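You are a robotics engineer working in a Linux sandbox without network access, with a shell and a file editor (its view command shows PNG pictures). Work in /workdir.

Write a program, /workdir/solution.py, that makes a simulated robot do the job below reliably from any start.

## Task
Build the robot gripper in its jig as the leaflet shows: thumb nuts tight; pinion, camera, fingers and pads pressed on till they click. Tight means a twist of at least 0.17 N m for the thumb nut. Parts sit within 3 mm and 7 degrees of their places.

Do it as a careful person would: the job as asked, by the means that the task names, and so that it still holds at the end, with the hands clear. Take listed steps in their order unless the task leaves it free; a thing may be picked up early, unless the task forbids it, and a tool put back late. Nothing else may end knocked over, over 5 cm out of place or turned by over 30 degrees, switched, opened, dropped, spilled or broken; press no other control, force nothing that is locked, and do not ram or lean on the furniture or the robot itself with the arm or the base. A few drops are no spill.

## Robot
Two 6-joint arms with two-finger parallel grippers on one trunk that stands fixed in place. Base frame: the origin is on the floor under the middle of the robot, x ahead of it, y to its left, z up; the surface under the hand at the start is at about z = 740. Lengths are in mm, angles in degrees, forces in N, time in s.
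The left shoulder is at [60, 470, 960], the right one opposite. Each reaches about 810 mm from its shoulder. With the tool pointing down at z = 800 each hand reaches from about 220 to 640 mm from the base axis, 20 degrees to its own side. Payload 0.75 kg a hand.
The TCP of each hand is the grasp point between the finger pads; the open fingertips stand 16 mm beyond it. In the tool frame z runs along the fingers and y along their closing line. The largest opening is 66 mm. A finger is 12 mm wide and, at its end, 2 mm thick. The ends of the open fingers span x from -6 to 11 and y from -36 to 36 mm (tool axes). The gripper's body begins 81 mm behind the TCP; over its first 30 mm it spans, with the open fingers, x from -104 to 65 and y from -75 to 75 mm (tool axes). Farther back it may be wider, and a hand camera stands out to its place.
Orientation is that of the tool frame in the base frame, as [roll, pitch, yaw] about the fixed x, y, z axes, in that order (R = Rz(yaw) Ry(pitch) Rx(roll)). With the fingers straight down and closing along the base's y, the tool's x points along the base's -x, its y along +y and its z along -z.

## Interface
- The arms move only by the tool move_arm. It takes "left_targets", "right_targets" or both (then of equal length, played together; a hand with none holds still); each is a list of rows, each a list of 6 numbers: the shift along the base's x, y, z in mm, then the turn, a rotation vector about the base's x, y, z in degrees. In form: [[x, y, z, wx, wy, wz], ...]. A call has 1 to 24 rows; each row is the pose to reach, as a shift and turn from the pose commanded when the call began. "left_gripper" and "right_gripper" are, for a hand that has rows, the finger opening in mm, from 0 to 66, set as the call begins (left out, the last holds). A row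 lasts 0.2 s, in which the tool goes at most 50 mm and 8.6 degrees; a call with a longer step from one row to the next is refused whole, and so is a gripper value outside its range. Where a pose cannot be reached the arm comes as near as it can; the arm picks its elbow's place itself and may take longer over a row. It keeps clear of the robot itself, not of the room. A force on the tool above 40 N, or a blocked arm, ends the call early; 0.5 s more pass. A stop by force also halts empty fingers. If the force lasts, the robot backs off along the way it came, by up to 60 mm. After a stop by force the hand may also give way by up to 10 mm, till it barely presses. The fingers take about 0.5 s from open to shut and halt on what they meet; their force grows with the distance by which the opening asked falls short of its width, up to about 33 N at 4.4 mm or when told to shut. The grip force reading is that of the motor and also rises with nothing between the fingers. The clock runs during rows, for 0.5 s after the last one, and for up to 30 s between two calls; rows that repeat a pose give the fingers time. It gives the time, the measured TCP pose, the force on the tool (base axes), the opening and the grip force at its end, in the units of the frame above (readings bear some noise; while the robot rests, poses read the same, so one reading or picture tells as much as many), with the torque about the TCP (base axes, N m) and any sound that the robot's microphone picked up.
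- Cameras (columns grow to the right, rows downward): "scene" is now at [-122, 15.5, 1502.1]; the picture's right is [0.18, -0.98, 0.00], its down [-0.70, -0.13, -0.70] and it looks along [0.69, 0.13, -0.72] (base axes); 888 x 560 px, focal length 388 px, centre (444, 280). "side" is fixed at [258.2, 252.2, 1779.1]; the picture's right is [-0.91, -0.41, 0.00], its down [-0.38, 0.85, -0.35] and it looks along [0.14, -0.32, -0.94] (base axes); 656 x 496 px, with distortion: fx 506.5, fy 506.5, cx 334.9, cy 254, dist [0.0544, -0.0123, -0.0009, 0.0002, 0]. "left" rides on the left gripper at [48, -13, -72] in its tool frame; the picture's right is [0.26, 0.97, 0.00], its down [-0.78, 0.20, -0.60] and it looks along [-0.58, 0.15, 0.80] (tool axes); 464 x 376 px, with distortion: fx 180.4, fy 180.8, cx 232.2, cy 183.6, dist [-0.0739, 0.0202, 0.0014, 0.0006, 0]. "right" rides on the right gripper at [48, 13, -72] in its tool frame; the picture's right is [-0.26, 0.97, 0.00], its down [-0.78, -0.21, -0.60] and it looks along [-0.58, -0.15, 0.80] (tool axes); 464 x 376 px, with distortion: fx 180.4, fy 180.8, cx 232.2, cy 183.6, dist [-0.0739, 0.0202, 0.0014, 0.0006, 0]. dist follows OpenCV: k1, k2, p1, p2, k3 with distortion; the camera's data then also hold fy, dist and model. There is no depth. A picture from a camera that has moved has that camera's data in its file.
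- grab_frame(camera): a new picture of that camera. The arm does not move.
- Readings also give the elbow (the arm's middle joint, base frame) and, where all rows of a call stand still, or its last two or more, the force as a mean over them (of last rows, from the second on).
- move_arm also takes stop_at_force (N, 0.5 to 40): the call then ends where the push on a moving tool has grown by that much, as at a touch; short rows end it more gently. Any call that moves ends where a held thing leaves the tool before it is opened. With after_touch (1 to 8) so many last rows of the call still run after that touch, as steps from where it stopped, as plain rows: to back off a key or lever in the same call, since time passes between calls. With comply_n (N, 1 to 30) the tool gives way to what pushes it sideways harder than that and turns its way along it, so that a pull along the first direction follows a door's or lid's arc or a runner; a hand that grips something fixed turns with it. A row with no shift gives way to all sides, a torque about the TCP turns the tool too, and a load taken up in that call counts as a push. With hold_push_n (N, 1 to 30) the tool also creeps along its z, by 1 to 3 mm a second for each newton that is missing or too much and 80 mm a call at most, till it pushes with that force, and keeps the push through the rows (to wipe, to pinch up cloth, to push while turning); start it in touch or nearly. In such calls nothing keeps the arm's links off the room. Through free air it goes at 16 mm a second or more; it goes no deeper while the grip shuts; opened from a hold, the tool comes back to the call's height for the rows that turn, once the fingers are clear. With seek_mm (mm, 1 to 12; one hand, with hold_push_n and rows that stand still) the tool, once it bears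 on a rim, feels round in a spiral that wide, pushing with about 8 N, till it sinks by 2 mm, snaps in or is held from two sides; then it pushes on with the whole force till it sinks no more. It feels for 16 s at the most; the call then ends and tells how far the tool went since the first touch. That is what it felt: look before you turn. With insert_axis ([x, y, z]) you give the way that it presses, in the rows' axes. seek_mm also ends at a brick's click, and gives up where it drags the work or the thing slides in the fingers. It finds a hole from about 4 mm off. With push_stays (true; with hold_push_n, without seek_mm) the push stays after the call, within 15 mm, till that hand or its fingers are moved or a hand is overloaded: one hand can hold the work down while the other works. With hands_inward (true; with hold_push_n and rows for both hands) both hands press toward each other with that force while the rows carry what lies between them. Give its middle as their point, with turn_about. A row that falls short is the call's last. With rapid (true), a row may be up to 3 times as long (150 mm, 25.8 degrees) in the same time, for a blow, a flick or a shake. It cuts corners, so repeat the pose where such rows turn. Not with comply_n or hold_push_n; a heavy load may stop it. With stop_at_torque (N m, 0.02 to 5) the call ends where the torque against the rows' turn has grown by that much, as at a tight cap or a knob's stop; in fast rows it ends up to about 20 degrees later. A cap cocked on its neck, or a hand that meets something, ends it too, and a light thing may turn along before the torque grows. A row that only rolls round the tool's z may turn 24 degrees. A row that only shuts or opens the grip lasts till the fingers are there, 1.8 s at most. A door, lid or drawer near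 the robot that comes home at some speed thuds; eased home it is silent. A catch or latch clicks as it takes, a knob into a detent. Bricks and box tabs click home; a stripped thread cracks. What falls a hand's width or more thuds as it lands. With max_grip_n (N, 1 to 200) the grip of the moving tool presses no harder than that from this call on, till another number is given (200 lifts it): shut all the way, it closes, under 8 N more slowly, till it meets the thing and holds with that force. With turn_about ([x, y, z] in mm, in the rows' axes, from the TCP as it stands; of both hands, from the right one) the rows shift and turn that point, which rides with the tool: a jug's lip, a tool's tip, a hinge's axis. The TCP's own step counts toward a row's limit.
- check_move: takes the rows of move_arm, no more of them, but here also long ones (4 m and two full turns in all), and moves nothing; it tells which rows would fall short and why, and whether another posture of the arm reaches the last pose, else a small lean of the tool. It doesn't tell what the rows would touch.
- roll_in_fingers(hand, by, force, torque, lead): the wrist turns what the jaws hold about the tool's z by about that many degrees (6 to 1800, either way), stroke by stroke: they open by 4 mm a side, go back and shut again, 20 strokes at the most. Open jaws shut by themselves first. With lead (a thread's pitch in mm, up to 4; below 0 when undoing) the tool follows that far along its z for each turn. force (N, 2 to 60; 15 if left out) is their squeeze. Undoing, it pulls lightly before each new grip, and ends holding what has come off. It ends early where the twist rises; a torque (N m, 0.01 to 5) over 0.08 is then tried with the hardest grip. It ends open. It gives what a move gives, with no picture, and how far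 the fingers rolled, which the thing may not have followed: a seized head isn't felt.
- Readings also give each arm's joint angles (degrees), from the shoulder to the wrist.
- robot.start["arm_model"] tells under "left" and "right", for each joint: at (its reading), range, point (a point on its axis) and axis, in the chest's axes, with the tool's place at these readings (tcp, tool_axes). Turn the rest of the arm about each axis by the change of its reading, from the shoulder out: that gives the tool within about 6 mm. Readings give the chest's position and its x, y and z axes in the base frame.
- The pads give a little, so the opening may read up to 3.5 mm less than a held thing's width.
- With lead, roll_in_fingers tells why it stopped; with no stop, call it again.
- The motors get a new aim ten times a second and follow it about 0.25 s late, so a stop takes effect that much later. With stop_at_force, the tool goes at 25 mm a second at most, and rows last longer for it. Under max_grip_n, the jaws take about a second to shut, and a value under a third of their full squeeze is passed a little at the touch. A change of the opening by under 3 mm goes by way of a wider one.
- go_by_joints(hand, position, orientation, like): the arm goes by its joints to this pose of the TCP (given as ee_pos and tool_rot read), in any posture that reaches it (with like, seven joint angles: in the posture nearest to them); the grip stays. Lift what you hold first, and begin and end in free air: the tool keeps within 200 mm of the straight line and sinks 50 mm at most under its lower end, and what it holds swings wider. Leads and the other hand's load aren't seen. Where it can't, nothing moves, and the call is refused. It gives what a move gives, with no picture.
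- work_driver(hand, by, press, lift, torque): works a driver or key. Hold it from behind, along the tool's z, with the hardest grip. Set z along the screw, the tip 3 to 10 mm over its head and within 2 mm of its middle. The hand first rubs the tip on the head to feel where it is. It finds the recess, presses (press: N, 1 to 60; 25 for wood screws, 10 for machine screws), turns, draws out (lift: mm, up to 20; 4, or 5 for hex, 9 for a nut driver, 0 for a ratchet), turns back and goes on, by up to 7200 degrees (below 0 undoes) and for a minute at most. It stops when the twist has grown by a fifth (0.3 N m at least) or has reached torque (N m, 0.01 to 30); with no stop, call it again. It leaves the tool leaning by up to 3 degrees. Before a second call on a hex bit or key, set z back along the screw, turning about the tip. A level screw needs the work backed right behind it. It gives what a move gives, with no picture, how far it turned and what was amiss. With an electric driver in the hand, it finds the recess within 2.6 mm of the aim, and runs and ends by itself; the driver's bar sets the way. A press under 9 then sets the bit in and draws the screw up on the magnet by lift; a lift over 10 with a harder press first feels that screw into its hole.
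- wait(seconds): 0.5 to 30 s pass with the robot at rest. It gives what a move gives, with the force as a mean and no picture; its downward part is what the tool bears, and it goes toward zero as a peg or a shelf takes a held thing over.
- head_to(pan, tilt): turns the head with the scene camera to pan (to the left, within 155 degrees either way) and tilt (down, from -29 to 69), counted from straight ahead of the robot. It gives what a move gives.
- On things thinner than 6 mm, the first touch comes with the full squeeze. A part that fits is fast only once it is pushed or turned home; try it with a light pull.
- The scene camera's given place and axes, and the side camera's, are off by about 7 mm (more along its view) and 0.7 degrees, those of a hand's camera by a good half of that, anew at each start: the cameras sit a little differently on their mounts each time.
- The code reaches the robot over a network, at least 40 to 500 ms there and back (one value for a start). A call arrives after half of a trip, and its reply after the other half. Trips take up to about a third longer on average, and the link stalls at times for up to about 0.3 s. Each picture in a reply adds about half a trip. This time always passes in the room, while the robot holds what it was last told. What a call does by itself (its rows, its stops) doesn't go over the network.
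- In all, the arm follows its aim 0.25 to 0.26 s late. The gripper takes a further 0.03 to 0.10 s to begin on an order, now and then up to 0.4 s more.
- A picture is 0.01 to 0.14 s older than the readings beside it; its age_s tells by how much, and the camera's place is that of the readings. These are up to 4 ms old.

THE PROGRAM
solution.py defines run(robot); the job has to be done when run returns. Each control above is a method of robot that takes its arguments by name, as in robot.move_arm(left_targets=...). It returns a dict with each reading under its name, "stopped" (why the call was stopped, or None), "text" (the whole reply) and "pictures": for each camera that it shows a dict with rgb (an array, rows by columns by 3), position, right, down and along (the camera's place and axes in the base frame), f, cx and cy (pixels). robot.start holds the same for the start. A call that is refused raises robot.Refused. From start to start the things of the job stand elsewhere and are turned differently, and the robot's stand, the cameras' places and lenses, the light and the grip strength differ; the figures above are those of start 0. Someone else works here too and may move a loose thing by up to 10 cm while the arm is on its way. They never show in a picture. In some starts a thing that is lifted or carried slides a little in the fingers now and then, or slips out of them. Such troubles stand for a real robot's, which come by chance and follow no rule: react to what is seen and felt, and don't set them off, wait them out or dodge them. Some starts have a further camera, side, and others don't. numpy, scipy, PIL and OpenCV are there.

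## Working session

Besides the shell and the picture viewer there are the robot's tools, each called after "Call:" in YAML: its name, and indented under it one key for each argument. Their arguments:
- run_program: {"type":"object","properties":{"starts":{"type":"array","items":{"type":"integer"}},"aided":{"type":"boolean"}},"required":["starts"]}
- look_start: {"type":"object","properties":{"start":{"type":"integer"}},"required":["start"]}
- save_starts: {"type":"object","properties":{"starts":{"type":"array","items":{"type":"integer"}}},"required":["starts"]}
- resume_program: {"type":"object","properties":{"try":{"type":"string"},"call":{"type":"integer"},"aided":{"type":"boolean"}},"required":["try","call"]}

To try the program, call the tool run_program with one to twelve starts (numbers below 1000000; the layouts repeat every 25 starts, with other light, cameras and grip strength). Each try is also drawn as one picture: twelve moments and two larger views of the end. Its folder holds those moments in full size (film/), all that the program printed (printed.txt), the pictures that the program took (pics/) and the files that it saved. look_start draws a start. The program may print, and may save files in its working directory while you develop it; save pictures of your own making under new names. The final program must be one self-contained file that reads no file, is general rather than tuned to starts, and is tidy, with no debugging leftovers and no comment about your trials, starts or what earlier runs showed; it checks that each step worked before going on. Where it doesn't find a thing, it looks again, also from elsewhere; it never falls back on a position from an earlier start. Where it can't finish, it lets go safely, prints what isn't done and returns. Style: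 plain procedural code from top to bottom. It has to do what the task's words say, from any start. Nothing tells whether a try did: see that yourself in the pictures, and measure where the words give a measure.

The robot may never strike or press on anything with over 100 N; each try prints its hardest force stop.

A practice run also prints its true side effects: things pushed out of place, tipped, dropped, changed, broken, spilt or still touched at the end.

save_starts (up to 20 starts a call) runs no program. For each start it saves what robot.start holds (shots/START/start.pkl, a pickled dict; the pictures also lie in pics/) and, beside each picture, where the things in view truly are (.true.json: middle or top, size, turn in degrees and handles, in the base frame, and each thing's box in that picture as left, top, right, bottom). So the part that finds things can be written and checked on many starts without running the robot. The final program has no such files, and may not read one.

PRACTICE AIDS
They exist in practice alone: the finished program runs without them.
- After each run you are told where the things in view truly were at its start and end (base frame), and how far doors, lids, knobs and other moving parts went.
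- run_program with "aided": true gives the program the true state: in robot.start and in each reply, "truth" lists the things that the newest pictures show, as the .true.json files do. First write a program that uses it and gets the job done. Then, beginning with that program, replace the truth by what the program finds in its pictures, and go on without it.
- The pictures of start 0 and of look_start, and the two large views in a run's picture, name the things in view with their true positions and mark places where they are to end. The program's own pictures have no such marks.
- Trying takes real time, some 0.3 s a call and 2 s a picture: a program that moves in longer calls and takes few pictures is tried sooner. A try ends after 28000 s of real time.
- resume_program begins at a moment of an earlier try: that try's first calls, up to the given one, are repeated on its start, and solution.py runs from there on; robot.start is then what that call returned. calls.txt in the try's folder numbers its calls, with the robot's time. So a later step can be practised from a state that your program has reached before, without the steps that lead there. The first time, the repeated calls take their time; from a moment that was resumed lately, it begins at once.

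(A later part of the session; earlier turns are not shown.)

Call:
run_program:
  starts: [0,2,4,18,5,7,9,13]
  aided: true

```text
start 0: the program ran to its end; ended at 5056 s after 2525 calls; force stops 0; side effects: none; picture: runs/028_start0/film.png
truly, at the start (base frame, mm): servo motor middle [377.0, 68.0, 767.0], turned -83.0 degrees; motor controller middle [520.0, 135.0, 760.0], turned -89.0 degrees; battery pack middle [360.0, 146.0, 760.0], turned -128.0 degrees; guide deck middle [544.0, 254.0, 751.0], turned -102.0 degrees; slotted cover middle [648.0, 208.0, 748.0], turned -83.0 degrees; orange rack bar middle [442.0, -244.0, 757.0], turned -125.0 degrees; steel roller middle [619.0, -246.0, 745.0], turned -91.0 degrees; cover spacer middle [559.0, -368.0, 746.0], turned -110.0 degrees; blue rack bar middle [362.0, -370.0, 757.0], turned -91.0 degrees; steel roller middle [448.0, -162.0, 745.0], turned -55.0 degrees; cover spacer middle [532.0, -406.0, 746.0], turned -93.0 degrees; brass pinion middle [473.0, 346.0, 745.0], turned -97.0 degrees; thumb nut middle [687.0, -183.0, 751.0], turned -85.0 degrees; thumb nut middle [556.0, -302.0, 751.0], turned -81.0 degrees; palm camera middle [685.0, -251.0, 749.0], turned -121.0 degrees; orange finger middle [577.0, -246.0, 770.0], turned -80.0 degrees
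truly, at the end (base frame, mm): servo motor middle [555.0, -54.0, 779.0], turned -90.0 degrees; motor controller middle [554.0, -99.0, 772.0], turned 89.0 degrees; battery pack middle [556.0, -15.0, 772.0], turned 90.0 degrees; guide deck middle [556.0, -64.0, 795.0], turned -90.0 degrees; slotted cover middle [555.0, -64.0, 816.0], turned -90.0 degrees; orange rack bar middle [560.0, -69.0, 813.0], turned -91.0 degrees; steel roller middle [532.0, -64.0, 801.0], turned -78.0 degrees; cover spacer middle [555.0, -136.0, 802.0], turned -155.0 degrees; blue rack bar middle [551.0, -45.0, 813.0], turned 90.0 degrees; steel roller middle [579.0, -64.0, 801.0], turned -65.0 degrees; cover spacer middle [555.0, 8.0, 802.0], turned -124.0 degrees; brass pinion middle [555.0, -64.0, 802.0], turned -174.0 degrees; thumb nut middle [555.0, -136.0, 827.0], turned -81.0 degrees; thumb nut middle [556.0, 8.0, 827.0], turned 119.0 degrees; palm camera middle [555.0, -64.0, 826.0], turned -71.0 degrees; orange finger middle [577.0, -246.0, 770.0], turned -80.0 degrees
Traceback (most recent call last):
  File "/workdir/dev/harness.py", line 30, in run
    try:f(robot)
        ~^^^^^^^
  File "solution.py", line 12, in run
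    build_in(part)
    ~~~~~~~~^^^^^^
  File "/workdir/dev/src/i_work.py", line 401, in build_in
    fit(part, hop)
    ~~~^^^^^^^^^^^
  File "/workdir/dev/src/i_work.py", line 290, in fit
    engage(arm, part, eyes)
    ~~~~~~^^^^^^^^^^^^^^^^^
  File "/workdir/dev/src/i_work.py", line 223, in engage
    raise Trouble(f"the {part.kind} did not find its place")
lib.Trouble: the blue finger did not find its place

start 2: the program ran to its end; ended at 231 s after 121 calls; force stops 0; side effects: none; picture: runs/028_start2/film.png
truly, at the start (base frame, mm): servo motor middle [414.0, 158.0, 767.0], turned -106.0 degrees; motor controller middle [397.0, 218.0, 760.0], turned -85.0 degrees; battery pack middle [346.0, 275.0, 760.0], turned -74.0 degrees; guide deck middle [522.0, 162.0, 751.0], turned -87.0 degrees; slotted cover middle [660.0, 248.0, 748.0], turned -108.0 degrees; orange rack bar middle [316.0, -204.0, 757.0], turned -62.0 degrees; steel roller middle [417.0, -122.0, 745.0], turned -59.0 degrees; cover spacer middle [634.0, -319.0, 746.0], turned -77.0 degrees; blue rack bar middle [453.0, -366.0, 757.0], turned -111.0 degrees; steel roller middle [453.0, -212.0, 745.0], turned -79.0 degrees; cover spacer middle [510.0, -418.0, 746.0], turned -115.0 degrees; brass pinion middle [562.0, 316.0, 745.0], turned -110.0 degrees; thumb nut middle [667.0, -127.0, 751.0], turned -58.0 degrees; thumb nut middle [557.0, -254.0, 751.0], turned -67.0 degrees; palm camera middle [619.0, -220.0, 749.0], turned -106.0 degrees; orange finger middle [579.0, -385.0, 770.0], turned -92.0 degrees
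truly, at the end (base frame, mm): servo motor middle [414.0, 158.0, 767.0], turned -106.0 degrees; motor controller middle [397.0, 218.0, 760.0], turned -85.0 degrees; battery pack middle [304.0, 160.0, 760.0], turned -45.0 degrees; guide deck middle [522.0, 162.0, 751.0], turned -87.0 degrees; slotted cover middle [660.0, 248.0, 748.0], turned -108.0 degrees; orange rack bar middle [316.0, -204.0, 757.0], turned -62.0 degrees; steel roller middle [417.0, -122.0, 745.0], turned -59.0 degrees; cover spacer middle [634.0, -319.0, 746.0], turned -77.0 degrees; blue rack bar middle [453.0, -366.0, 757.0], turned -111.0 degrees; steel roller middle [453.0, -212.0, 745.0], turned -79.0 degrees; cover spacer middle [510.0, -418.0, 746.0], turned -115.0 degrees; brass pinion middle [562.0, 316.0, 745.0], turned -110.0 degrees; thumb nut middle [667.0, -127.0, 751.0], turned -58.0 degrees; thumb nut middle [557.0, -254.0, 751.0], turned -67.0 degrees; palm camera middle [619.0, -220.0, 749.0], turned -106.0 degrees; orange finger middle [579.0, -385.0, 770.0], turned -92.0 degrees
le "/workdir/dev/src/i_work.py", line 68, in locate
    identify(close_views(points, [part], (60, 42)), [part], fallen or wide)
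             ~~~~~~~~~~~^^^^^^^^^^^^^^^^^^^^^^^^^^
  File "/workdir/dev/src/i_work.py", line 53, in close_views
    travel(arm, T, 66)
    ~~~~~~^^^^^^^^^^^^
  File "/workdir/dev/src/h_plan.py", line 47, in travel
    return go(arm, [end] + [joints_for(arm, T)] * int(level > T[2, 3]), opening, rest, 0.8)
  File "/workdir/dev/src/e_arms.py", line 156, in go
    raise Trouble(f"the {arm.hand} arm was stopped on its way")
lib.Trouble: the left arm was stopped on its way

start 4: the program ran to its end; ended at 1125 s after 667 calls; force stops 0; side effects: none; picture: runs/028_start4/film.png
truly, at the start (base frame, mm): servo motor middle [457.0, 126.0, 767.0], turned -106.0 degrees; motor controller middle [397.0, 169.0, 760.0], turned -116.0 degrees; battery pack middle [368.0, 274.0, 760.0], turned -82.0 degrees; guide deck middle [524.0, 155.0, 751.0], turned -90.0 degrees; slotted cover middle [669.0, 223.0, 748.0], turned -129.0 degrees; orange rack bar middle [433.0, -240.0, 757.0], turned -94.0 degrees; steel roller middle [559.0, -258.0, 745.0], turned -103.0 degrees; cover spacer middle [639.0, -367.0, 746.0], turned -85.0 degrees; blue rack bar middle [369.0, -382.0, 757.0], turned -105.0 degrees; steel roller middle [381.0, -216.0, 745.0], turned -89.0 degrees; cover spacer middle [423.0, -405.0, 746.0], turned -58.0 degrees; brass pinion middle [510.0, 281.0, 745.0], turned -123.0 degrees; thumb nut middle [658.0, -177.0, 751.0], turned -106.0 degrees; thumb nut middle [605.0, -290.0, 751.0], turned -125.0 degrees; palm camera middle [653.0, -223.0, 749.0], turned -95.0 degrees; orange finger middle [598.0, -352.0, 770.0], turned -127.0 degrees
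truly, at the end (base frame, mm): servo motor middle [555.0, -55.0, 779.0], turned -90.0 degrees; motor controller middle [555.0, -99.0, 772.0], turned 90.0 degrees; battery pack middle [555.0, -14.0, 772.0], turned -91.0 degrees; guide deck middle [556.0, -64.0, 799.0], turned -90.0 degrees; slotted cover middle [669.0, 223.0, 748.0], turned -129.0 degrees; orange rack bar middle [433.0, -240.0, 757.0], turned -94.0 degrees; steel roller middle [559.0, -258.0, 745.0], turned -103.0 degrees; cover spacer middle [639.0, -367.0, 746.0], turned -85.0 degrees; blue rack bar middle [369.0, -382.0, 757.0], turned -105.0 degrees; steel roller middle [381.0, -216.0, 745.0], turned -89.0 degrees; cover spacer middle [423.0, -405.0, 746.0], turned -58.0 degrees; brass pinion middle [510.0, 281.0, 745.0], turned -123.0 degrees; thumb nut middle [658.0, -177.0, 751.0], turned -106.0 degrees; thumb nut middle [605.0, -290.0, 751.0], turned -125.0 degrees; palm camera middle [653.0, -223.0, 749.0], turned -95.0 degrees; orange finger middle [598.0, -352.0, 770.0], turned -127.0 degrees
Traceback (most recent call last):
  File "/workdir/dev/harness.py", line 30, in run
    try:f(robot)
        ~^^^^^^^
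  File "solution.py", line 12, in run
    build_in(part)
    ~~~~~~~~^^^^^^
  File "/workdir/dev/src/i_work.py", line 396, in build_in
    locate(part, mishaps > 0)
    ~~~~~~^^^^^^^^^^^^^^^^^^^
  File "/workdir/dev/src/i_work.py", line 72, in locate
    raise Trouble(f"the {part.kind} is nowhere to be seen")
lib.Trouble: the deck is nowhere to be seen

start 18: the program ran to its end; ended at 5962 s after 2384 calls; force stops 0; side effects: none; picture: runs/028_start18/film.png
truly, at the start (base frame, mm): servo motor middle [368.0, 113.0, 767.0], turned -110.0 degrees; motor controller middle [446.0, 231.0, 760.0], turned -76.0 degrees; battery pack middle [374.0, 296.0, 760.0], turned -90.0 degrees; guide deck middle [533.0, 305.0, 751.0], turned -88.0 degrees; slotted cover middle [641.0, 289.0, 748.0], turned -75.0 degrees; orange rack bar middle [317.0, -96.0, 757.0], turned -94.0 degrees; steel roller middle [395.0, -12.0, 745.0], turned -92.0 degrees; cover spacer middle [497.0, -129.0, 746.0], turned -82.0 degrees; blue rack bar middle [425.0, -288.0, 757.0], turned -84.0 degrees; steel roller middle [444.0, -214.0, 745.0], turned -113.0 degrees; cover spacer middle [486.0, -244.0, 746.0], turned -102.0 degrees; brass pinion middle [334.0, 360.0, 745.0], turned -53.0 degrees; thumb nut middle [594.0, -150.0, 751.0], turned -56.0 degrees; thumb nut middle [565.0, -224.0, 751.0], turned -85.0 degrees; palm camera middle [652.0, -165.0, 749.0], turned -95.0 degrees; orange finger middle [601.0, -268.0, 770.0], turned -61.0 degrees
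truly, at the end (base frame, mm): servo motor middle [554.0, 44.0, 779.0], turned -90.0 degrees; motor controller middle [554.0, 1.0, 772.0], turned -91.0 degrees; battery pack middle [555.0, 85.0, 772.0], turned 90.0 degrees; guide deck middle [555.0, 34.0, 795.0], turned -90.0 degrees; slotted cover middle [555.0, 35.0, 816.0], turned -91.0 degrees; orange rack bar middle [559.0, 23.0, 813.0], turned -91.0 degrees; steel roller middle [578.0, 34.0, 801.0], turned -24.0 degrees; cover spacer middle [554.0, -37.0, 802.0], turned -42.0 degrees; blue rack bar middle [550.0, 43.0, 813.0], turned 90.0 degrees; steel roller middle [532.0, 34.0, 801.0], turned -167.0 degrees; cover spacer middle [555.0, 106.0, 802.0], turned -90.0 degrees; brass pinion middle [554.0, 34.0, 802.0], turned -123.0 degrees; thumb nut middle [554.0, -37.0, 827.0], turned 177.0 degrees; thumb nut middle [555.0, 107.0, 827.0], turned -169.0 degrees; palm camera middle [555.0, 35.0, 826.0], turned -64.0 degrees; orange finger middle [601.0, -268.0, 770.0], turned -61.0 degrees
Traceback (most recent call last):
  File "/workdir/dev/harness.py", line 30, in run
    try:f(robot)
        ~^^^^^^^
  File "solution.py", line 12, in run
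    build_in(part)
    ~~~~~~~~^^^^^^
  File "/workdir/dev/src/i_work.py", line 396, in build_in
    locate(part, mishaps > 0)
    ~~~~~~^^^^^^^^^^^^^^^^^^^
  File "/workdir/dev/src/i_work.py", line 72, in locate
    raise Trouble(f"the {part.kind} is nowhere to be seen")
lib.Trouble: the thumb nut is nowhere to be seen

start 5: the program ran to its end; ended at 1815 s after 980 calls; force stops 0; side effects: none; picture: runs/028_start5/film.png
truly, at the start (base frame, mm): servo motor middle [403.0, 216.0, 767.0], turned -92.0 degrees; motor controller middle [346.0, 225.0, 760.0], turned -86.0 degrees; battery pack middle [357.0, 379.0, 760.0], turned -54.0 degrees; guide deck middle [532.0, 265.0, 751.0], turned -79.0 degrees; slotted cover middle [658.0, 312.0, 748.0], turned -92.0 degrees; orange rack bar middle [399.0, -111.0, 757.0], turned -91.0 degrees; steel roller middle [480.0, -156.0, 745.0], turned -87.0 degrees; cover spacer middle [470.0, -187.0, 746.0], turned -103.0 degrees; blue rack bar middle [335.0, -148.0, 757.0], turned -100.0 degrees; steel roller middle [528.0, -157.0, 745.0], turned -98.0 degrees; cover spacer middle [544.0, -311.0, 746.0], turned -95.0 degrees; brass pinion middle [563.0, 426.0, 745.0], turned -59.0 degrees; thumb nut middle [467.0, -62.0, 751.0], turned -93.0 degrees; thumb nut middle [609.0, -121.0, 751.0], turned -93.0 degrees; palm camera middle [658.0, -142.0, 749.0], turned -113.0 degrees; orange finger middle [571.0, -200.0, 770.0], turned -95.0 degrees
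truly, at the end (base frame, mm): servo motor middle [556.0, 44.0, 780.0], turned -90.0 degrees; motor controller middle [556.0, 0.0, 772.0], turned -90.0 degrees; battery pack middle [554.0, 85.0, 772.0], turned 90.0 degrees; guide deck middle [556.0, 34.0, 795.0], turned -90.0 degrees; slotted cover middle [560.0, 33.0, 826.0], turned 87.0 degrees; orange rack bar middle [562.0, 23.0, 813.0], turned -90.0 degrees; steel roller middle [533.0, 34.0, 801.0], turned -50.0 degrees; cover spacer middle [556.0, 106.0, 802.0], turned -111.0 degrees; blue rack bar middle [554.0, 42.0, 814.0], turned 89.0 degrees; steel roller middle [579.0, 34.0, 801.0], turned 23.0 degrees; brass pinion middle [556.0, 34.0, 802.0], turned -127.0 degrees; thumb nut middle [467.0, -62.0, 751.0], turned -93.0 degrees; thumb nut middle [609.0, -121.0, 751.0], turned -93.0 degrees; palm camera middle [658.0, -142.0, 749.0], turned -113.0 degrees; orange finger middle [571.0, -200.0, 770.0], turned -95.0 degrees; blue finger middle [724.0, -266.0, 770.0], turned -50.0 degrees
Traceback (most recent call last):
  File "/workdir/dev/harness.py", line 30, in run
    try:f(robot)
        ~^^^^^^^
  File "solution.py", line 12, in run
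    build_in(part)
    ~~~~~~~~^^^^^^
  File "/workdir/dev/src/i_work.py", line 396, in build_in
    locate(part, mishaps > 0)
    ~~~~~~^^^^^^^^^^^^^^^^^^^
  File "/workdir/dev/src/i_work.py", line 72, in locate
    raise Trouble(f"the {part.kind} is nowhere to be seen")
lib.Trouble: the cover is nowhere to be seen

start 7: the program ran to its end; ended at 1664 s after 927 calls; force stops 0; side effects: none; picture: runs/028_start7/film.png
truly, at the start (base frame, mm): servo motor middle [398.0, 206.0, 767.0], turned -92.0 degrees; motor controller middle [449.0, 206.0, 760.0], turned -81.0 degrees; battery pack middle [328.0, 325.0, 760.0], turned -103.0 degrees; guide deck middle [521.0, 271.0, 751.0], turned -86.0 degrees; slotted cover middle [633.0, 348.0, 748.0], turned -87.0 degrees; orange rack bar middle [385.0, -180.0, 757.0], turned -67.0 degrees; steel roller middle [405.0, -20.0, 745.0], turned -58.0 degrees; cover spacer middle [383.0, -261.0, 746.0], turned -50.0 degrees; blue rack bar middle [435.0, -323.0, 757.0], turned -95.0 degrees; steel roller middle [431.0, -129.0, 745.0], turned -83.0 degrees; cover spacer middle [605.0, -357.0, 746.0], turned -67.0 degrees; brass pinion middle [388.0, 379.0, 745.0], turned -94.0 degrees; thumb nut middle [611.0, -107.0, 751.0], turned -73.0 degrees; thumb nut middle [559.0, -194.0, 751.0], turned -86.0 degrees; palm camera middle [622.0, -154.0, 749.0], turned -99.0 degrees; orange finger middle [480.0, -209.0, 770.0], turned -82.0 degrees
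truly, at the end (base frame, mm): servo motor middle [555.0, 46.0, 779.0], turned -89.0 degrees; motor controller middle [556.0, 1.0, 772.0], turned -91.0 degrees; battery pack middle [554.0, 86.0, 772.0], turned 90.0 degrees; guide deck middle [555.0, 36.0, 795.0], turned -89.0 degrees; slotted cover middle [555.0, 35.0, 817.0], turned -90.0 degrees; orange rack bar middle [560.0, 28.0, 813.0], turned -89.0 degrees; steel roller middle [579.0, 36.0, 801.0], turned -63.0 degrees; cover spacer middle [554.0, 107.0, 802.0], turned 72.0 degrees; blue rack bar middle [550.0, 46.0, 813.0], turned 90.0 degrees; steel roller middle [531.0, 36.0, 801.0], turned -48.0 degrees; cover spacer middle [556.0, -37.0, 802.0], turned -75.0 degrees; brass pinion middle [555.0, 36.0, 802.0], turned -175.0 degrees; thumb nut middle [611.0, -107.0, 751.0], turned -73.0 degrees; thumb nut middle [559.0, -194.0, 751.0], turned -86.0 degrees; palm camera middle [555.0, 35.0, 826.0], turned -49.0 degrees; orange finger middle [556.0, 0.0, 847.0], turned -89.0 degrees

start 9: the program ran to its end; ended at 1358 s after 743 calls; force stops 0; side effects: none; picture: runs/028_start9/film.png
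truly, at the start (base frame, mm): servo motor middle [397.0, 20.0, 767.0], turned -56.0 degrees; motor controller middle [311.0, 168.0, 760.0], turned -127.0 degrees; battery pack middle [401.0, 260.0, 760.0], turned -127.0 degrees; guide deck middle [550.0, 204.0, 751.0], turned -89.0 degrees; slotted cover middle [645.0, 237.0, 748.0], turned -97.0 degrees; orange rack bar middle [341.0, -203.0, 757.0], turned -96.0 degrees; steel roller middle [449.0, -251.0, 745.0], turned -65.0 degrees; cover spacer middle [575.0, -383.0, 746.0], turned -102.0 degrees; blue rack bar middle [464.0, -324.0, 757.0], turned -89.0 degrees; steel roller middle [511.0, -302.0, 745.0], turned -106.0 degrees; cover spacer middle [512.0, -339.0, 746.0], turned -103.0 degrees; brass pinion middle [439.0, 216.0, 745.0], turned -97.0 degrees; thumb nut middle [662.0, -187.0, 751.0], turned -62.0 degrees; thumb nut middle [616.0, -283.0, 751.0], turned -122.0 degrees; palm camera middle [611.0, -211.0, 749.0], turned -71.0 degrees; orange finger middle [565.0, -345.0, 770.0], turned -78.0 degrees
truly, at the end (base frame, mm): servo motor middle [555.0, -54.0, 779.0], turned -90.0 degrees; motor controller middle [555.0, -98.0, 772.0], turned -90.0 degrees; battery pack middle [556.0, -14.0, 772.0], turned -90.0 degrees; guide deck middle [556.0, -64.0, 795.0], turned -90.0 degrees; slotted cover middle [645.0, 238.0, 748.0], turned -98.0 degrees; orange rack bar middle [561.0, -72.0, 813.0], turned -89.0 degrees; steel roller middle [580.0, -64.0, 801.0], turned -155.0 degrees; cover spacer middle [556.0, -136.0, 802.0], turned 157.0 degrees; blue rack bar middle [551.0, -52.0, 813.0], turned 89.0 degrees; steel roller middle [533.0, -64.0, 801.0], turned -158.0 degrees; cover spacer middle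 [556.0, 8.0, 802.0], turned -152.0 degrees; brass pinion middle [555.0, -64.0, 802.0], turned -125.0 degrees; thumb nut middle [662.0, -187.0, 751.0], turned -62.0 degrees; thumb nut middle [616.0, -283.0, 751.0], turned -122.0 degrees; palm camera middle [611.0, -211.0, 749.0], turned -71.0 degrees; orange finger middle [565.0, -345.0, 770.0], turned -78.0 degrees
kdir/dev/src/i_work.py", line 407, in build_in
    free_hands()
    ~~~~~~~~~~^^
  File "/workdir/dev/src/i_work.py", line 388, in free_hands
    park(arm)
    ~~~~^^^^^
  File "/workdir/dev/src/h_plan.py", line 53, in park
    travel(arm, parking(arm), rest=0)
    ~~~~~~^^^^^^^^^^^^^^^^^^^^^^^^^^^
  File "/workdir/dev/src/h_plan.py", line 46, in travel
    go(arm, [start], rest=0, pace=0.6)
    ~~^^^^^^^^^^^^^^^^^^^^^^^^^^^^^^^^
  File "/workdir/dev/src/e_arms.py", line 156, in go
    raise Trouble(f"the {arm.hand} arm was stopped on its way")
lib.Trouble: the left arm was stopped on its way

start 13: the program ran to its end; ended at 1073 s after 551 calls; force stops 0; side effects: none; picture: runs/028_start13/film.png
truly, at the start (base frame, mm): servo motor middle [428.0, 115.0, 767.0], turned -81.0 degrees; motor controller middle [415.0, 275.0, 760.0], turned -60.0 degrees; battery pack middle [339.0, 363.0, 760.0], turned -74.0 degrees; guide deck middle [573.0, 291.0, 751.0], turned -121.0 degrees; slotted cover middle [701.0, 315.0, 748.0], turned -93.0 degrees; orange rack bar middle [423.0, -163.0, 757.0], turned -106.0 degrees; steel roller middle [431.0, -94.0, 745.0], turned -55.0 degrees; cover spacer middle [627.0, -281.0, 746.0], turned -117.0 degrees; blue rack bar middle [390.0, -289.0, 757.0], turned -104.0 degrees; steel roller middle [469.0, -69.0, 745.0], turned -84.0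 degrees; cover spacer middle [453.0, -299.0, 746.0], turned -112.0 degrees; brass pinion middle [442.0, 468.0, 745.0], turned -61.0 degrees; thumb nut middle [582.0, -120.0, 751.0], turned -92.0 degrees; thumb nut middle [573.0, -185.0, 751.0], turned -75.0 degrees; palm camera middle [660.0, -119.0, 749.0], turned -96.0 degrees; orange finger middle [568.0, -274.0, 770.0], turned -84.0 degrees
truly, at the end (base frame, mm): servo motor middle [555.0, 45.0, 779.0], turned -89.0 degrees; motor controller middle [555.0, 1.0, 772.0], turned 91.0 degrees; battery pack middle [554.0, 86.0, 772.0], turned 90.0 degrees; guide deck middle [555.0, 36.0, 795.0], turned 90.0 degrees; slotted cover middle [701.0, 315.0, 748.0], turned -93.0 degrees; orange rack bar middle [559.0, 26.0, 815.0], turned -89.0 degrees; steel roller middle [431.0, -94.0, 745.0], turned -55.0 degrees; cover spacer middle [555.0, -36.0, 802.0], turned -149.0 degrees; blue rack bar middle [551.0, 46.0, 813.0], turned 90.0 degrees; steel roller middle [469.0, -69.0, 745.0], turned -84.0 degrees; cover spacer middle [554.0, 108.0, 802.0], turned -58.0 degrees; brass pinion middle [555.0, 35.0, 802.0], turned -159.0 degrees; thumb nut middle [582.0, -120.0, 751.0], turned -92.0 degrees; thumb nut middle [573.0, -185.0, 751.0], turned -75.0 degrees; palm camera middle [660.0, -119.0, 749.0], turned -96.0 degrees; orange finger middle [568.0, -274.0, 770.0], turned -84.0 degrees
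Traceback (most recent call last):
  File "/workdir/dev/harness.py", line 30, in run
    try:f(robot)
        ~^^^^^^^
  File "solution.py", line 12, in run
    build_in(part)
    ~~~~~~~~^^^^^^
  File "/workdir/dev/src/i_work.py", line 397, in build_in
    located, hop = True, plan_hop(part, 0.8 * mishaps)
                         ~~~~~~~~^^^^^^^^^^^^^^^^^^^^^
  File "/workdir/dev/src/h_plan.py", line 225, in plan_hop
    raise Trouble(f"no grip brings the {part.kind} to its place")
lib.Trouble: no grip brings the roller to its place
```

```bash
cd /workdir; for d in runs/028*; do echo == $d; grep -E "TROUBLE|SOUND|SURVEY|Error|cpu|MISSING" $d/log.txt | cut -c1-150; grep CHECKP $d/log.txt | tail -1; done
```

```text
== runs/028_start0
[115] [('battery', 0.85), ('controller', 0.85), ('servo', 0.74), ('deck', 0.78), ('pinion', 0.81), ('blue rack', 0.81), ('orange rack', 0.8), ('spacer
[635] SOUND heard: snap
[1087]   SURVEY
[1418] TROUBLE the cover did not find its place
[1569] SOUND heard: snap
[2728] TROUBLE the thumb nut did not get tight
[2776] SOUND stopped in row 12 (left hand): the held thing left the tool; the commanded pose is now the measured one
[2778] TROUBLE the thumb nut slipped out
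[2796]   SURVEY
[4521] TROUBLE the blue finger did not find its place
[4676] TROUBLE the blue finger did not find its place
[4862] TROUBLE the blue finger did not find its place
[5028] TROUBLE the blue finger did not find its place
[5056] cpu 161
[4334] CHECKPOINT 15 call 2040
== runs/028_start13
[591] SOUND heard: snap
[997] TROUBLE no grip brings the roller to its place
[1016] TROUBLE no grip brings the roller to its place
[1040] TROUBLE no grip brings the roller to its place
[1063] TROUBLE no grip brings the roller to its place
[1073] cpu 72
[979] CHECKPOINT 9 call 520
== runs/028_start18
[593] SOUND heard: snap
[775] SOUND right hand out of reach, approached as far as the arm can: row 1 (row 1: the arm would meet the robot's body; short by 10.0 mm and 0.0 deg
[776] SOUND right hand out of reach, approached as far as the arm can: row 5 (row 5: the arm would meet the robot's body; short by 9.0 mm and 0.0 degr
[779] TROUBLE the right arm was stopped on its way
[813] SOUND right hand out of reach, approached as far as the arm can: row 1 (row 1: the arm would meet the robot's body; short by 10.0 mm and 0.0 deg
[814] SOUND right hand out of reach, approached as far as the arm can: row 5 (row 5: the arm would meet the robot's body; short by 10.0 mm and 0.0 deg
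[817] TROUBLE the right arm was stopped on its way
[851] SOUND right hand out of reach, approached as far as the arm can: row 3 (row 3: the arm would meet the robot's body; short by 12.0 mm and 0.0 deg
[853] SOUND right hand out of reach, approached as far as the arm can: row 5 (row 5: the arm would meet the robot's body; short by 11.0 mm and 0.0 deg
[855] TROUBLE the right arm was stopped on its way
[1179] TROUBLE the roller was not gripped
[1542] SOUND heard: snap
[4034] TROUBLE the thumb nut did not get tight
[4053]   SURVEY
[4719] SOUND stopped in row 1 (right hand): the held thing left the tool; the commanded pose is now the measured one
[5610] TROUBLE the thumb nut did not get tight
[5627]   SURVEY
[5695]   SURVEY
[5760] TROUBLE the thumb nut is nowhere to be seen
[5765]   SURVEY
[5826]   SURVEY
[5890]   SURVEY
[5958] TROUBLE the thumb nut is nowhere to be seen
[5962] cpu 150
[2515] CHECKPOINT 14 call 1124
== runs/028_start2
[186] SOUND right hand out of reach, approached as far as the arm can: row 2 (row 2: the arm would meet the robot's body; short by 13.0 mm and 1.0 deg
[187] SOUND right hand out of reach, approached as far as the arm can: row 3 (row 3: the arm would meet the robot's body; short by 14.0 mm and 1.0 deg
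[189] TROUBLE the right arm was stopped on its way
[197] SOUND left hand out of reach, approached as far as the arm can: row 20 (row 20: the arm would meet the robot's body; short by 4.0 mm and 1.0 deg
[202] SOUND left hand out of reach, approached as far as the arm can: row 2 (row 2: the arm would meet the robot's body; short by 7.0 mm and 2.0 degre
[203] TROUBLE the left arm was stopped on its way
[208] SOUND left hand out of reach, approached as far as the arm can: row 20 (row 20: the arm would meet the robot's body; short by 11.0 mm and 3.0 de
[213] SOUND left hand out of reach, approached as far as the arm can: row 2 (row 2: the arm would meet the robot's body; short by 17.0 mm and 5.0 degr
[214] TROUBLE the left arm was stopped on its way
[220] SOUND left hand out of reach, approached as far as the arm can: row 21 (row 21: the arm would meet the robot's body; short by 11.0 mm and 3.0 de
[225] SOUND left hand out of reach, approached as far as the arm can: row 2 (row 2: the arm would meet the robot's body; short by 15.0 mm and 4.0 degr
[226] TROUBLE the left arm was stopped on its way
[231] cpu 30
[101] CHECKPOINT 0 call 67
== runs/028_start4
[615] TROUBLE the deck is not in its seat
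[642]   SURVEY
[697]   SURVEY
[755] TROUBLE the deck is nowhere to be seen
[761]   SURVEY
[811]   SURVEY
[872]   SURVEY
[935] TROUBLE the deck is nowhere to be seen
[945]   SURVEY
[996]   SURVEY
[1055]   SURVEY
[1115] TROUBLE the deck is nowhere to be seen
[1125] cpu 109
[490] CHECKPOINT 3 call 279
== runs/028_start5
[254] SOUND left hand out of reach, approached as far as the arm can: row 10 (row 10: the arm would meet the robot's body; short by 24.0 mm and 0.0 de
[258] SOUND left hand out of reach, approached as far as the arm can: row 5 (row 5: the arm would meet the robot's body; short by 23.0 mm and 0.0 degr
[260] TROUBLE the left arm was stopped on its way
[297] SOUND left hand out of reach, approached as far as the arm can: row 10 (row 10: the arm would meet the robot's body; short by 22.0 mm and 0.0 de
[300] SOUND left hand out of reach, approached as far as the arm can: row 5 (row 5: the arm would meet the robot's body; short by 22.0 mm and 0.0 degr
[302] TROUBLE the left arm was stopped on its way
[339] SOUND left hand out of reach, approached as far as the arm can: row 5 (row 5: the arm would meet the robot's body; short by 4.0 mm and 4.0 degre
[341] SOUND left hand out of reach, approached as far as the arm can: row 4 (row 4: the arm would meet the robot's body; short by 3.0 mm and 1.0 degre
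[343] TROUBLE the left arm was stopped on its way
[632] SOUND heard: snap
[1082] SOUND left hand out of reach, approached as far as the arm can: row 5 (row 5: the arm would meet the robot's body; short by 5.0 mm and 1.0 degr
[1087] SOUND left hand out of reach, approached as far as the arm can: row 3 (row 3: the arm would meet the robot's body; short by 9.0 mm and 0.0 degr
[1088] SOUND left hand out of reach, approached as far as the arm can: row 1 (row 1: the arm would meet the robot's body; short by 7.0 mm and 1.0 degr
[1090] TROUBLE the left arm was stopped on its way
[1356] TROUBLE the cover was not gripped
[1479] TROUBLE the cover is not in its seat
[1502]   SURVEY
[1557]   SURVEY
[1619] TROUBLE the cover is nowhere to be seen
[1625]   SURVEY
[1682]   SURVEY
[1747]   SURVEY
[1808] TROUBLE the cover is nowhere to be seen
[1815] cpu 112
[1305] CHECKPOINT 11 call 691
== runs/028_start7
[512] SOUND heard: snap
[1223] SOUND heard: snap
[1358] SOUND heard: snap
[1431] SOUND heard: snap
[1563] SOUND heard: snap
[1641] SOUND heard: snap
[1664] cpu 92
[1650] CHECKPOINT 19 call 924
== runs/028_start9
[678] SOUND heard: snap
[1357] TROUBLE the cover slipped out
[1357] SOUND stopped in row 1 (left hand): the held thing left the tool; the commanded pose is now the measured one
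[1358] cpu 71
[1311] CHECKPOINT 11 call 722
```

```bash
cd /workdir; for d in runs/028*; do echo $d $(stat -c '%y' $d/cp_0.pkl $d/cp_3.pkl $d/cp_9.pkl $d/cp_13.pkl $d/cp_14.pkl $d/log.txt $d/film 2>/dev/null| cut -c12-19); done; grep -v "   obs" runs/028_start0/log.txt | awk '/CHECKPOINT 13/,/did not get tight/' | cut -c1-210 | awk 'NR<42 || /nut/'
```

```text
runs/028_start0 15:01:27 15:07:27 15:17:39 15:32:07 16:18:27 16:52:16 16:59:14
runs/028_start13 15:02:36 15:08:13 15:17:25 15:18:52 15:20:05
runs/028_start18 15:01:56 15:07:15 15:18:45 15:27:34 15:55:52 17:09:03 17:31:41
runs/028_start2 15:02:22 15:04:17 15:04:33
runs/028_start4 15:02:24 15:09:08 15:19:41 15:20:53
runs/028_start5 15:02:34 15:08:33 15:16:57 15:32:17 15:33:58
runs/028_start7 15:01:45 15:06:29 15:15:44 15:32:29 15:34:01
runs/028_start9 15:01:27 15:07:33 15:19:36 15:25:29 15:26:44
[1576] CHECKPOINT 13 call 963
[1596] PART thumb nut 0.84 [ 560.39 -296.71  740.  ] 1 0 [(687.0, -183.0, 751.0, -85.0), (556.0, -302.0, 751.0, -81.0)]
[1596]  hop right 24 lean 40 True [   6.   41.   98.   68.   37. -111.] [ 37.  57.  47.  31.  47. -50.]
[1614]   lowered 3 [-0.24  1.64 -0.99  0.    0.04  0.  ]
[1618]   in hand [-0.67 -1.08  0.6   0.34  0.34 -0.04] 22.1
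[1634]   over 2 [-2.39 -0.31  2.89 -0.6   0.1  -0.2 ] doubt [0.37 0.23 0.34]
[1640]   over 2 [-1.44 -1.17  2.35  0.08  0.03 -0.  ] doubt [0.33 0.25 0.27]
[1642]   land [ 0.95 -0.69 -0.04  0.63 -0.17 -0.34]
[1644]   land [ 2.25 -0.34 -0.06  1.02 -0.42 -0.39]
[1646]   land [ 4.29  0.65 -0.44  1.62 -0.73 -0.59]
[1648]   nut at [ 4.54  0.82 10.64  2.26 -0.81 -0.92]
[1649]   nut at [ 5.24  1.3  10.54  2.96 -0.79 -1.48]
[1649]   SLID 0.45 0.81
[1649]   nut seen [ 3.48 -0.66 10.49 -3.86  2.08 -1.4 ] [(687.0, -183.0, 751.0, -85.0), (560.0, 11.0, 839.0, -67.0)]
[1661]   twist 14 8 op 22.7 14.6 lag [ 0.05 -0.63  0.93 -0.49 -0.39  0.49] 0.062 [0.11, -0.15, 0.15] [-11.1, -15.8, 0.2]
[1661]   nut started [  2.19   1.88  11.62  -1.86   3.85 -65.17]
[1676]   nut [np.float64(0.5669026749354507), np.float64(0.4116269766198503)] [ 0.01 -0.   11.42  0.   -0.   -0.  ] [(687.0, -183.0, 751.0, -85.0), (577.0, 14.0, 828.0, -68.0)]
[1682]   lowered 4 [-0.36 -0.08 -0.63 -0.2  -0.08 -0.13]
[1690]   twist 10 16 op 0.0 2.1 lag [ 0.22  0.18 -0.51 -0.19  0.21 -0.13] 0.135 [-0.16, -0.05, 0.16] [-14.2, 9.0, 0.9]
[1697]   nut 0 [np.float64(0.8829703996385733), np.float64(0.38980402434005773)] [ 0.01 -0.   11.42  0.   -0.   -0.  ] [(687.0, -183.0, 751.0, -85.0), (612.0, 137.0, 752.0, -168.0)]
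[1705]   twist 14 16 op 0.0 18.6 lag [ 0.06 -0.1   0.02 -0.26 -0.21  0.12] -0.066 [0.03, -0.24, 0.14] [-17.1, 10.8, 1.7]
[1721]   twist 14 16 op 0.0 13.6 lag [ 0.23 -0.11  0.2  -0.39 -0.14  0.38] -0.053 [0.01, -0.24, 0.15] [-16.6, 10.6, 1.7]
[1736]   twist 14 16 op 0.0 17.8 lag [ 0.06 -0.05  0.14 -0.38 -0.1   0.4 ] -0.067 [0.0, -0.27, 0.16] [-16.1, 8.8, 1.8]
[1743]   nut 3 [np.float64(0.9022966030168583), np.float64(0.42649386613588774)] [ 0.01 -0.   11.42  0.   -0.    0.  ] [(687.0, -183.0, 751.0, -85.0), (612.0, 137.0, 752.0, -168.0)]
[1751]   twist 14 16 op 0.0 9.4 lag [ 0.14 -0.16  0.14 -0.34 -0.07  0.13] 0.077 [-0.11, -0.16, 0.2] [-18.0, 11.1, 1.4]
[1767]   twist 14 16 op 0.0 18.6 lag [ 0.18  0.   -0.04 -0.38 -0.12  0.25] -0.052 [0.0, -0.24, 0.15] [-17.0, 10.8, 1.9]
[1782]   twist 14 16 op 0.0 18.7 lag [ 0.1  -0.01 -0.11 -0.19 -0.01 -0.05] 0.146 [-0.21, -0.08, 0.19] [-18.4, 11.1, 1.7]
[1789]   nut 6 [np.float64(0.8970105488011698), np.float64(0.40081889777741997)] [ 0.01 -0.   11.42  0.   -0.    0.  ] [(687.0, -183.0, 751.0, -85.0), (612.0, 137.0, 752.0, -168.0)]
[1797]   twist 18 16 op 0.0 21.5 lag [ 0.25  0.41 -0.97 -0.19  0.59  0.04] 0.106 [-0.15, -0.13, 0.2] [-18.1, 12.2, 1.6]
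[1812]   twist 18 16 op 0.0 25.8 lag [ 0.24  0.05 -0.18 -0.26 -0.08  0.16] 0.071 [-0.19, -0.12, 0.15] [-17.4, 13.0, 1.0]
[1827]   twist 18 16 op 0.0 0.0 lag [ 0.12 -0.07  0.01 -0.38 -0.16  0.38] 0.088 [-0.16, -0.13, 0.18] [-18.2, 12.1, 2.0]
[1834]   nut 9 [np.float64(0.8769715722328754), np.float64(0.40243607581361446)] [ 0.01 -0.   11.42  0.   -0.   -0.  ] [(687.0, -183.0, 751.0, -85.0), (612.0, 137.0, 752.0, -168.0)]
[1842]   twist 18 16 op 0.0 22.8 lag [ 0.05 -0.15  0.19 -0.36 -0.18  0.15] 0.019 [-0.11, -0.17, 0.15] [-18.2, 11.4, 1.6]
[1857]   twist 18 16 op 0.0 21.7 lag [ 0.12 -0.14 -0.08 -0.09  0.02 -0.15] 0.115 [-0.14, -0.12, 0.2] [-17.4, 10.8, 2.2]
[1871]   twist 18 16 op 0.0 21.1 lag [ 0.18  0.06 -0.4  -0.09  0.3  -0.15] 0.087 [-0.19, -0.1, 0.15] [-18.3, 11.5, 1.5]
[1878]   nut 12 [np.float64(0.8555530339001305), np.float64(0.4614923881332265)] [ 0.03 -0.65 10.85  1.4   1.09 -0.  ] [(687.0, -183.0, 751.0, -85.0), (612.0, 137.0, 752.0, -168.0)]
[1886]   twist 18 16 op 0.0 25.9 lag [ 0.1   0.28 -0.78  0.02  0.51 -0.38] 0.08 [-0.16, -0.14, 0.18] [-17.4, 12.2, 1.7]
[1901]   twist 18 16 op 0.0 26.0 lag [ 0.08 -0.04 -0.04 -0.36 -0.17  0.27] -0.064 [0.03, -0.25, 0.15] [-16.0, 9.9, 1.4]
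[1916]   twist 18 16 op 0.0 25.7 lag [ 0.12  0.06 -0.54 -0.04  0.44 -0.24] 0.104 [-0.15, -0.11, 0.18] [-17.6, 10.5, 0.9]
[1923]   nut 15 [np.float64(0.868090645700928), np.float64(0.4701963525912398)] [ 0.05 -0.7  10.66  1.68  1.55  0.  ] [(687.0, -183.0, 751.0, -85.0), (612.0, 137.0, 752.0, -168.0)]
[1930]   twist 18 16 op 0.0 21.3 lag [ 0.14  0.5  -1.35  0.12  0.77 -0.57] 0.06 [-0.15, -0.15, 0.17] [-17.7, 10.9, 0.5]
[1968]   nut 18 [np.float64(0.8360442132169249), np.float64(0.42537090667649324)] [ 0.05 -0.7  10.66  1.68  1.55  0.  ] [(687.0, -183.0, 751.0, -85.0), (612.0, 137.0, 752.0, -168.0)]
[2012]   nut 21 [np.float64(0.8793017376589807), np.float64(0.44249434202716936)] [ 0.04 -0.7  10.67  1.69  1.54  0.  ] [(687.0, -183.0, 751.0, -85.0), (612.0, 137.0, 752.0, -168.0)]
[2057]   nut 24 [np.float64(0.8203620199906274), np.float64(0.48128755971111753)] [ 0.04 -0.68 10.43  1.77  1.95  0.01] [(687.0, -183.0, 751.0, -85.0), (612.0, 137.0, 752.0, -168.0)]
[2102]   nut 27 [np.float64(0.8847545152511476), np.float64(0.39822409076099763)] [ 0.04 -0.68 10.44  1.77  1.94  0.01] [(687.0, -183.0, 751.0, -85.0), (612.0, 137.0, 752.0, -168.0)]
[2147]   nut 30 [np.float64(0.8756081814649167), np.float64(0.4577698321046524)] [ 0.03 -0.75  9.83  1.92  2.17  0.01] [(687.0, -183.0, 751.0, -85.0), (612.0, 137.0, 752.0, -168.0)]
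[2192]   nut 33 [np.float64(0.8778734644992825), np.float64(0.43785101950565086)] [ 0.02 -0.75  9.84  1.92  2.17  0.01] [(687.0, -183.0, 751.0, -85.0), (612.0, 137.0, 752.0, -168.0)]
[2236]   nut 36 [np.float64(0.8435107689545324), np.float64(0.4479655527952355)] [ 0.02 -0.75  9.85  1.92  2.17  0.01] [(687.0, -183.0, 751.0, -85.0), (612.0, 137.0, 752.0, -168.0)]
[2281]   nut 39 [np.float64(0.8381904799453009), np.float64(0.4385523785425238)] [ 0.02 -0.76  9.86  1.92  2.17  0.01] [(687.0, -183.0, 751.0, -85.0), (612.0, 137.0, 752.0, -168.0)]
[2325]   nut 42 [np.float64(0.9007711020380975), np.float64(0.4218724359924102)] [ 0.02 -0.76  9.87  1.93  2.17  0.01] [(687.0, -183.0, 751.0, -85.0), (612.0, 137.0, 752.0, -168.0)]
[2370]   nut 45 [np.float64(0.8444000073163979), np.float64(0.43965597229403947)] [ 0.02 -0.76  9.87  1.93  2.16  0.01] [(687.0, -183.0, 751.0, -85.0), (612.0, 137.0, 752.0, -168.0)]
[2415]   nut 48 [np.float64(0.8648524048899464), np.float64(0.44994925592204144)] [ 0.02 -0.76  9.88  1.93  2.16  0.01] [(687.0, -183.0, 751.0, -85.0), (612.0, 137.0, 752.0, -168.0)]
[2460]   nut 51 [np.float64(0.8488758695581486), np.float64(0.43591086929785383)] [ 0.02 -0.76  9.89  1.93  2.16  0.01] [(687.0, -183.0, 751.0, -85.0), (612.0, 137.0, 752.0, -168.0)]
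[2505]   nut 54 [np.float64(0.8969613175383663), np.float64(0.4796466537221173)] [-0.05 -0.84  9.6   2.    2.78  0.02] [(687.0, -183.0, 751.0, -85.0), (612.0, 137.0, 752.0, -168.0)]
[2549]   nut 57 [np.float64(0.916188018180158), np.float64(0.4802364648226445)] [-0.05 -0.9   9.65  2.04  3.15  0.02] [(687.0, -183.0, 751.0, -85.0), (612.0, 137.0, 752.0, -168.0)]
[2594]   nut 60 [np.float64(0.8960172155354207), np.float64(0.4533889505931935)] [-0.06 -0.99  9.18  1.91  3.35  0.03] [(687.0, -183.0, 751.0, -85.0), (612.0, 137.0, 752.0, -168.0)]
[2639]   nut 63 [np.float64(0.839589169060832), np.float64(0.47764716790322265)] [-0.03 -1.04  8.87  1.76  3.5   0.04] [(687.0, -183.0, 751.0, -85.0), (612.0, 137.0, 752.0, -168.0)]
[2683]   nut 66 [np.float64(0.8477760148005525), np.float64(0.4348070122478611)] [-0.03 -1.04  8.87  1.76  3.5   0.04] [(687.0, -183.0, 751.0, -85.0), (612.0, 137.0, 752.0, -168.0)]
[2728]   nut 69 [np.float64(0.8905494936160709), np.float64(0.3856948339260999)] [-0.03 -1.04  8.88  1.76  3.5   0.04] [(687.0, -183.0, 751.0, -85.0), (612.0, 137.0, 752.0, -168.0)]
[2728] TROUBLE the thumb nut did not get tight
```

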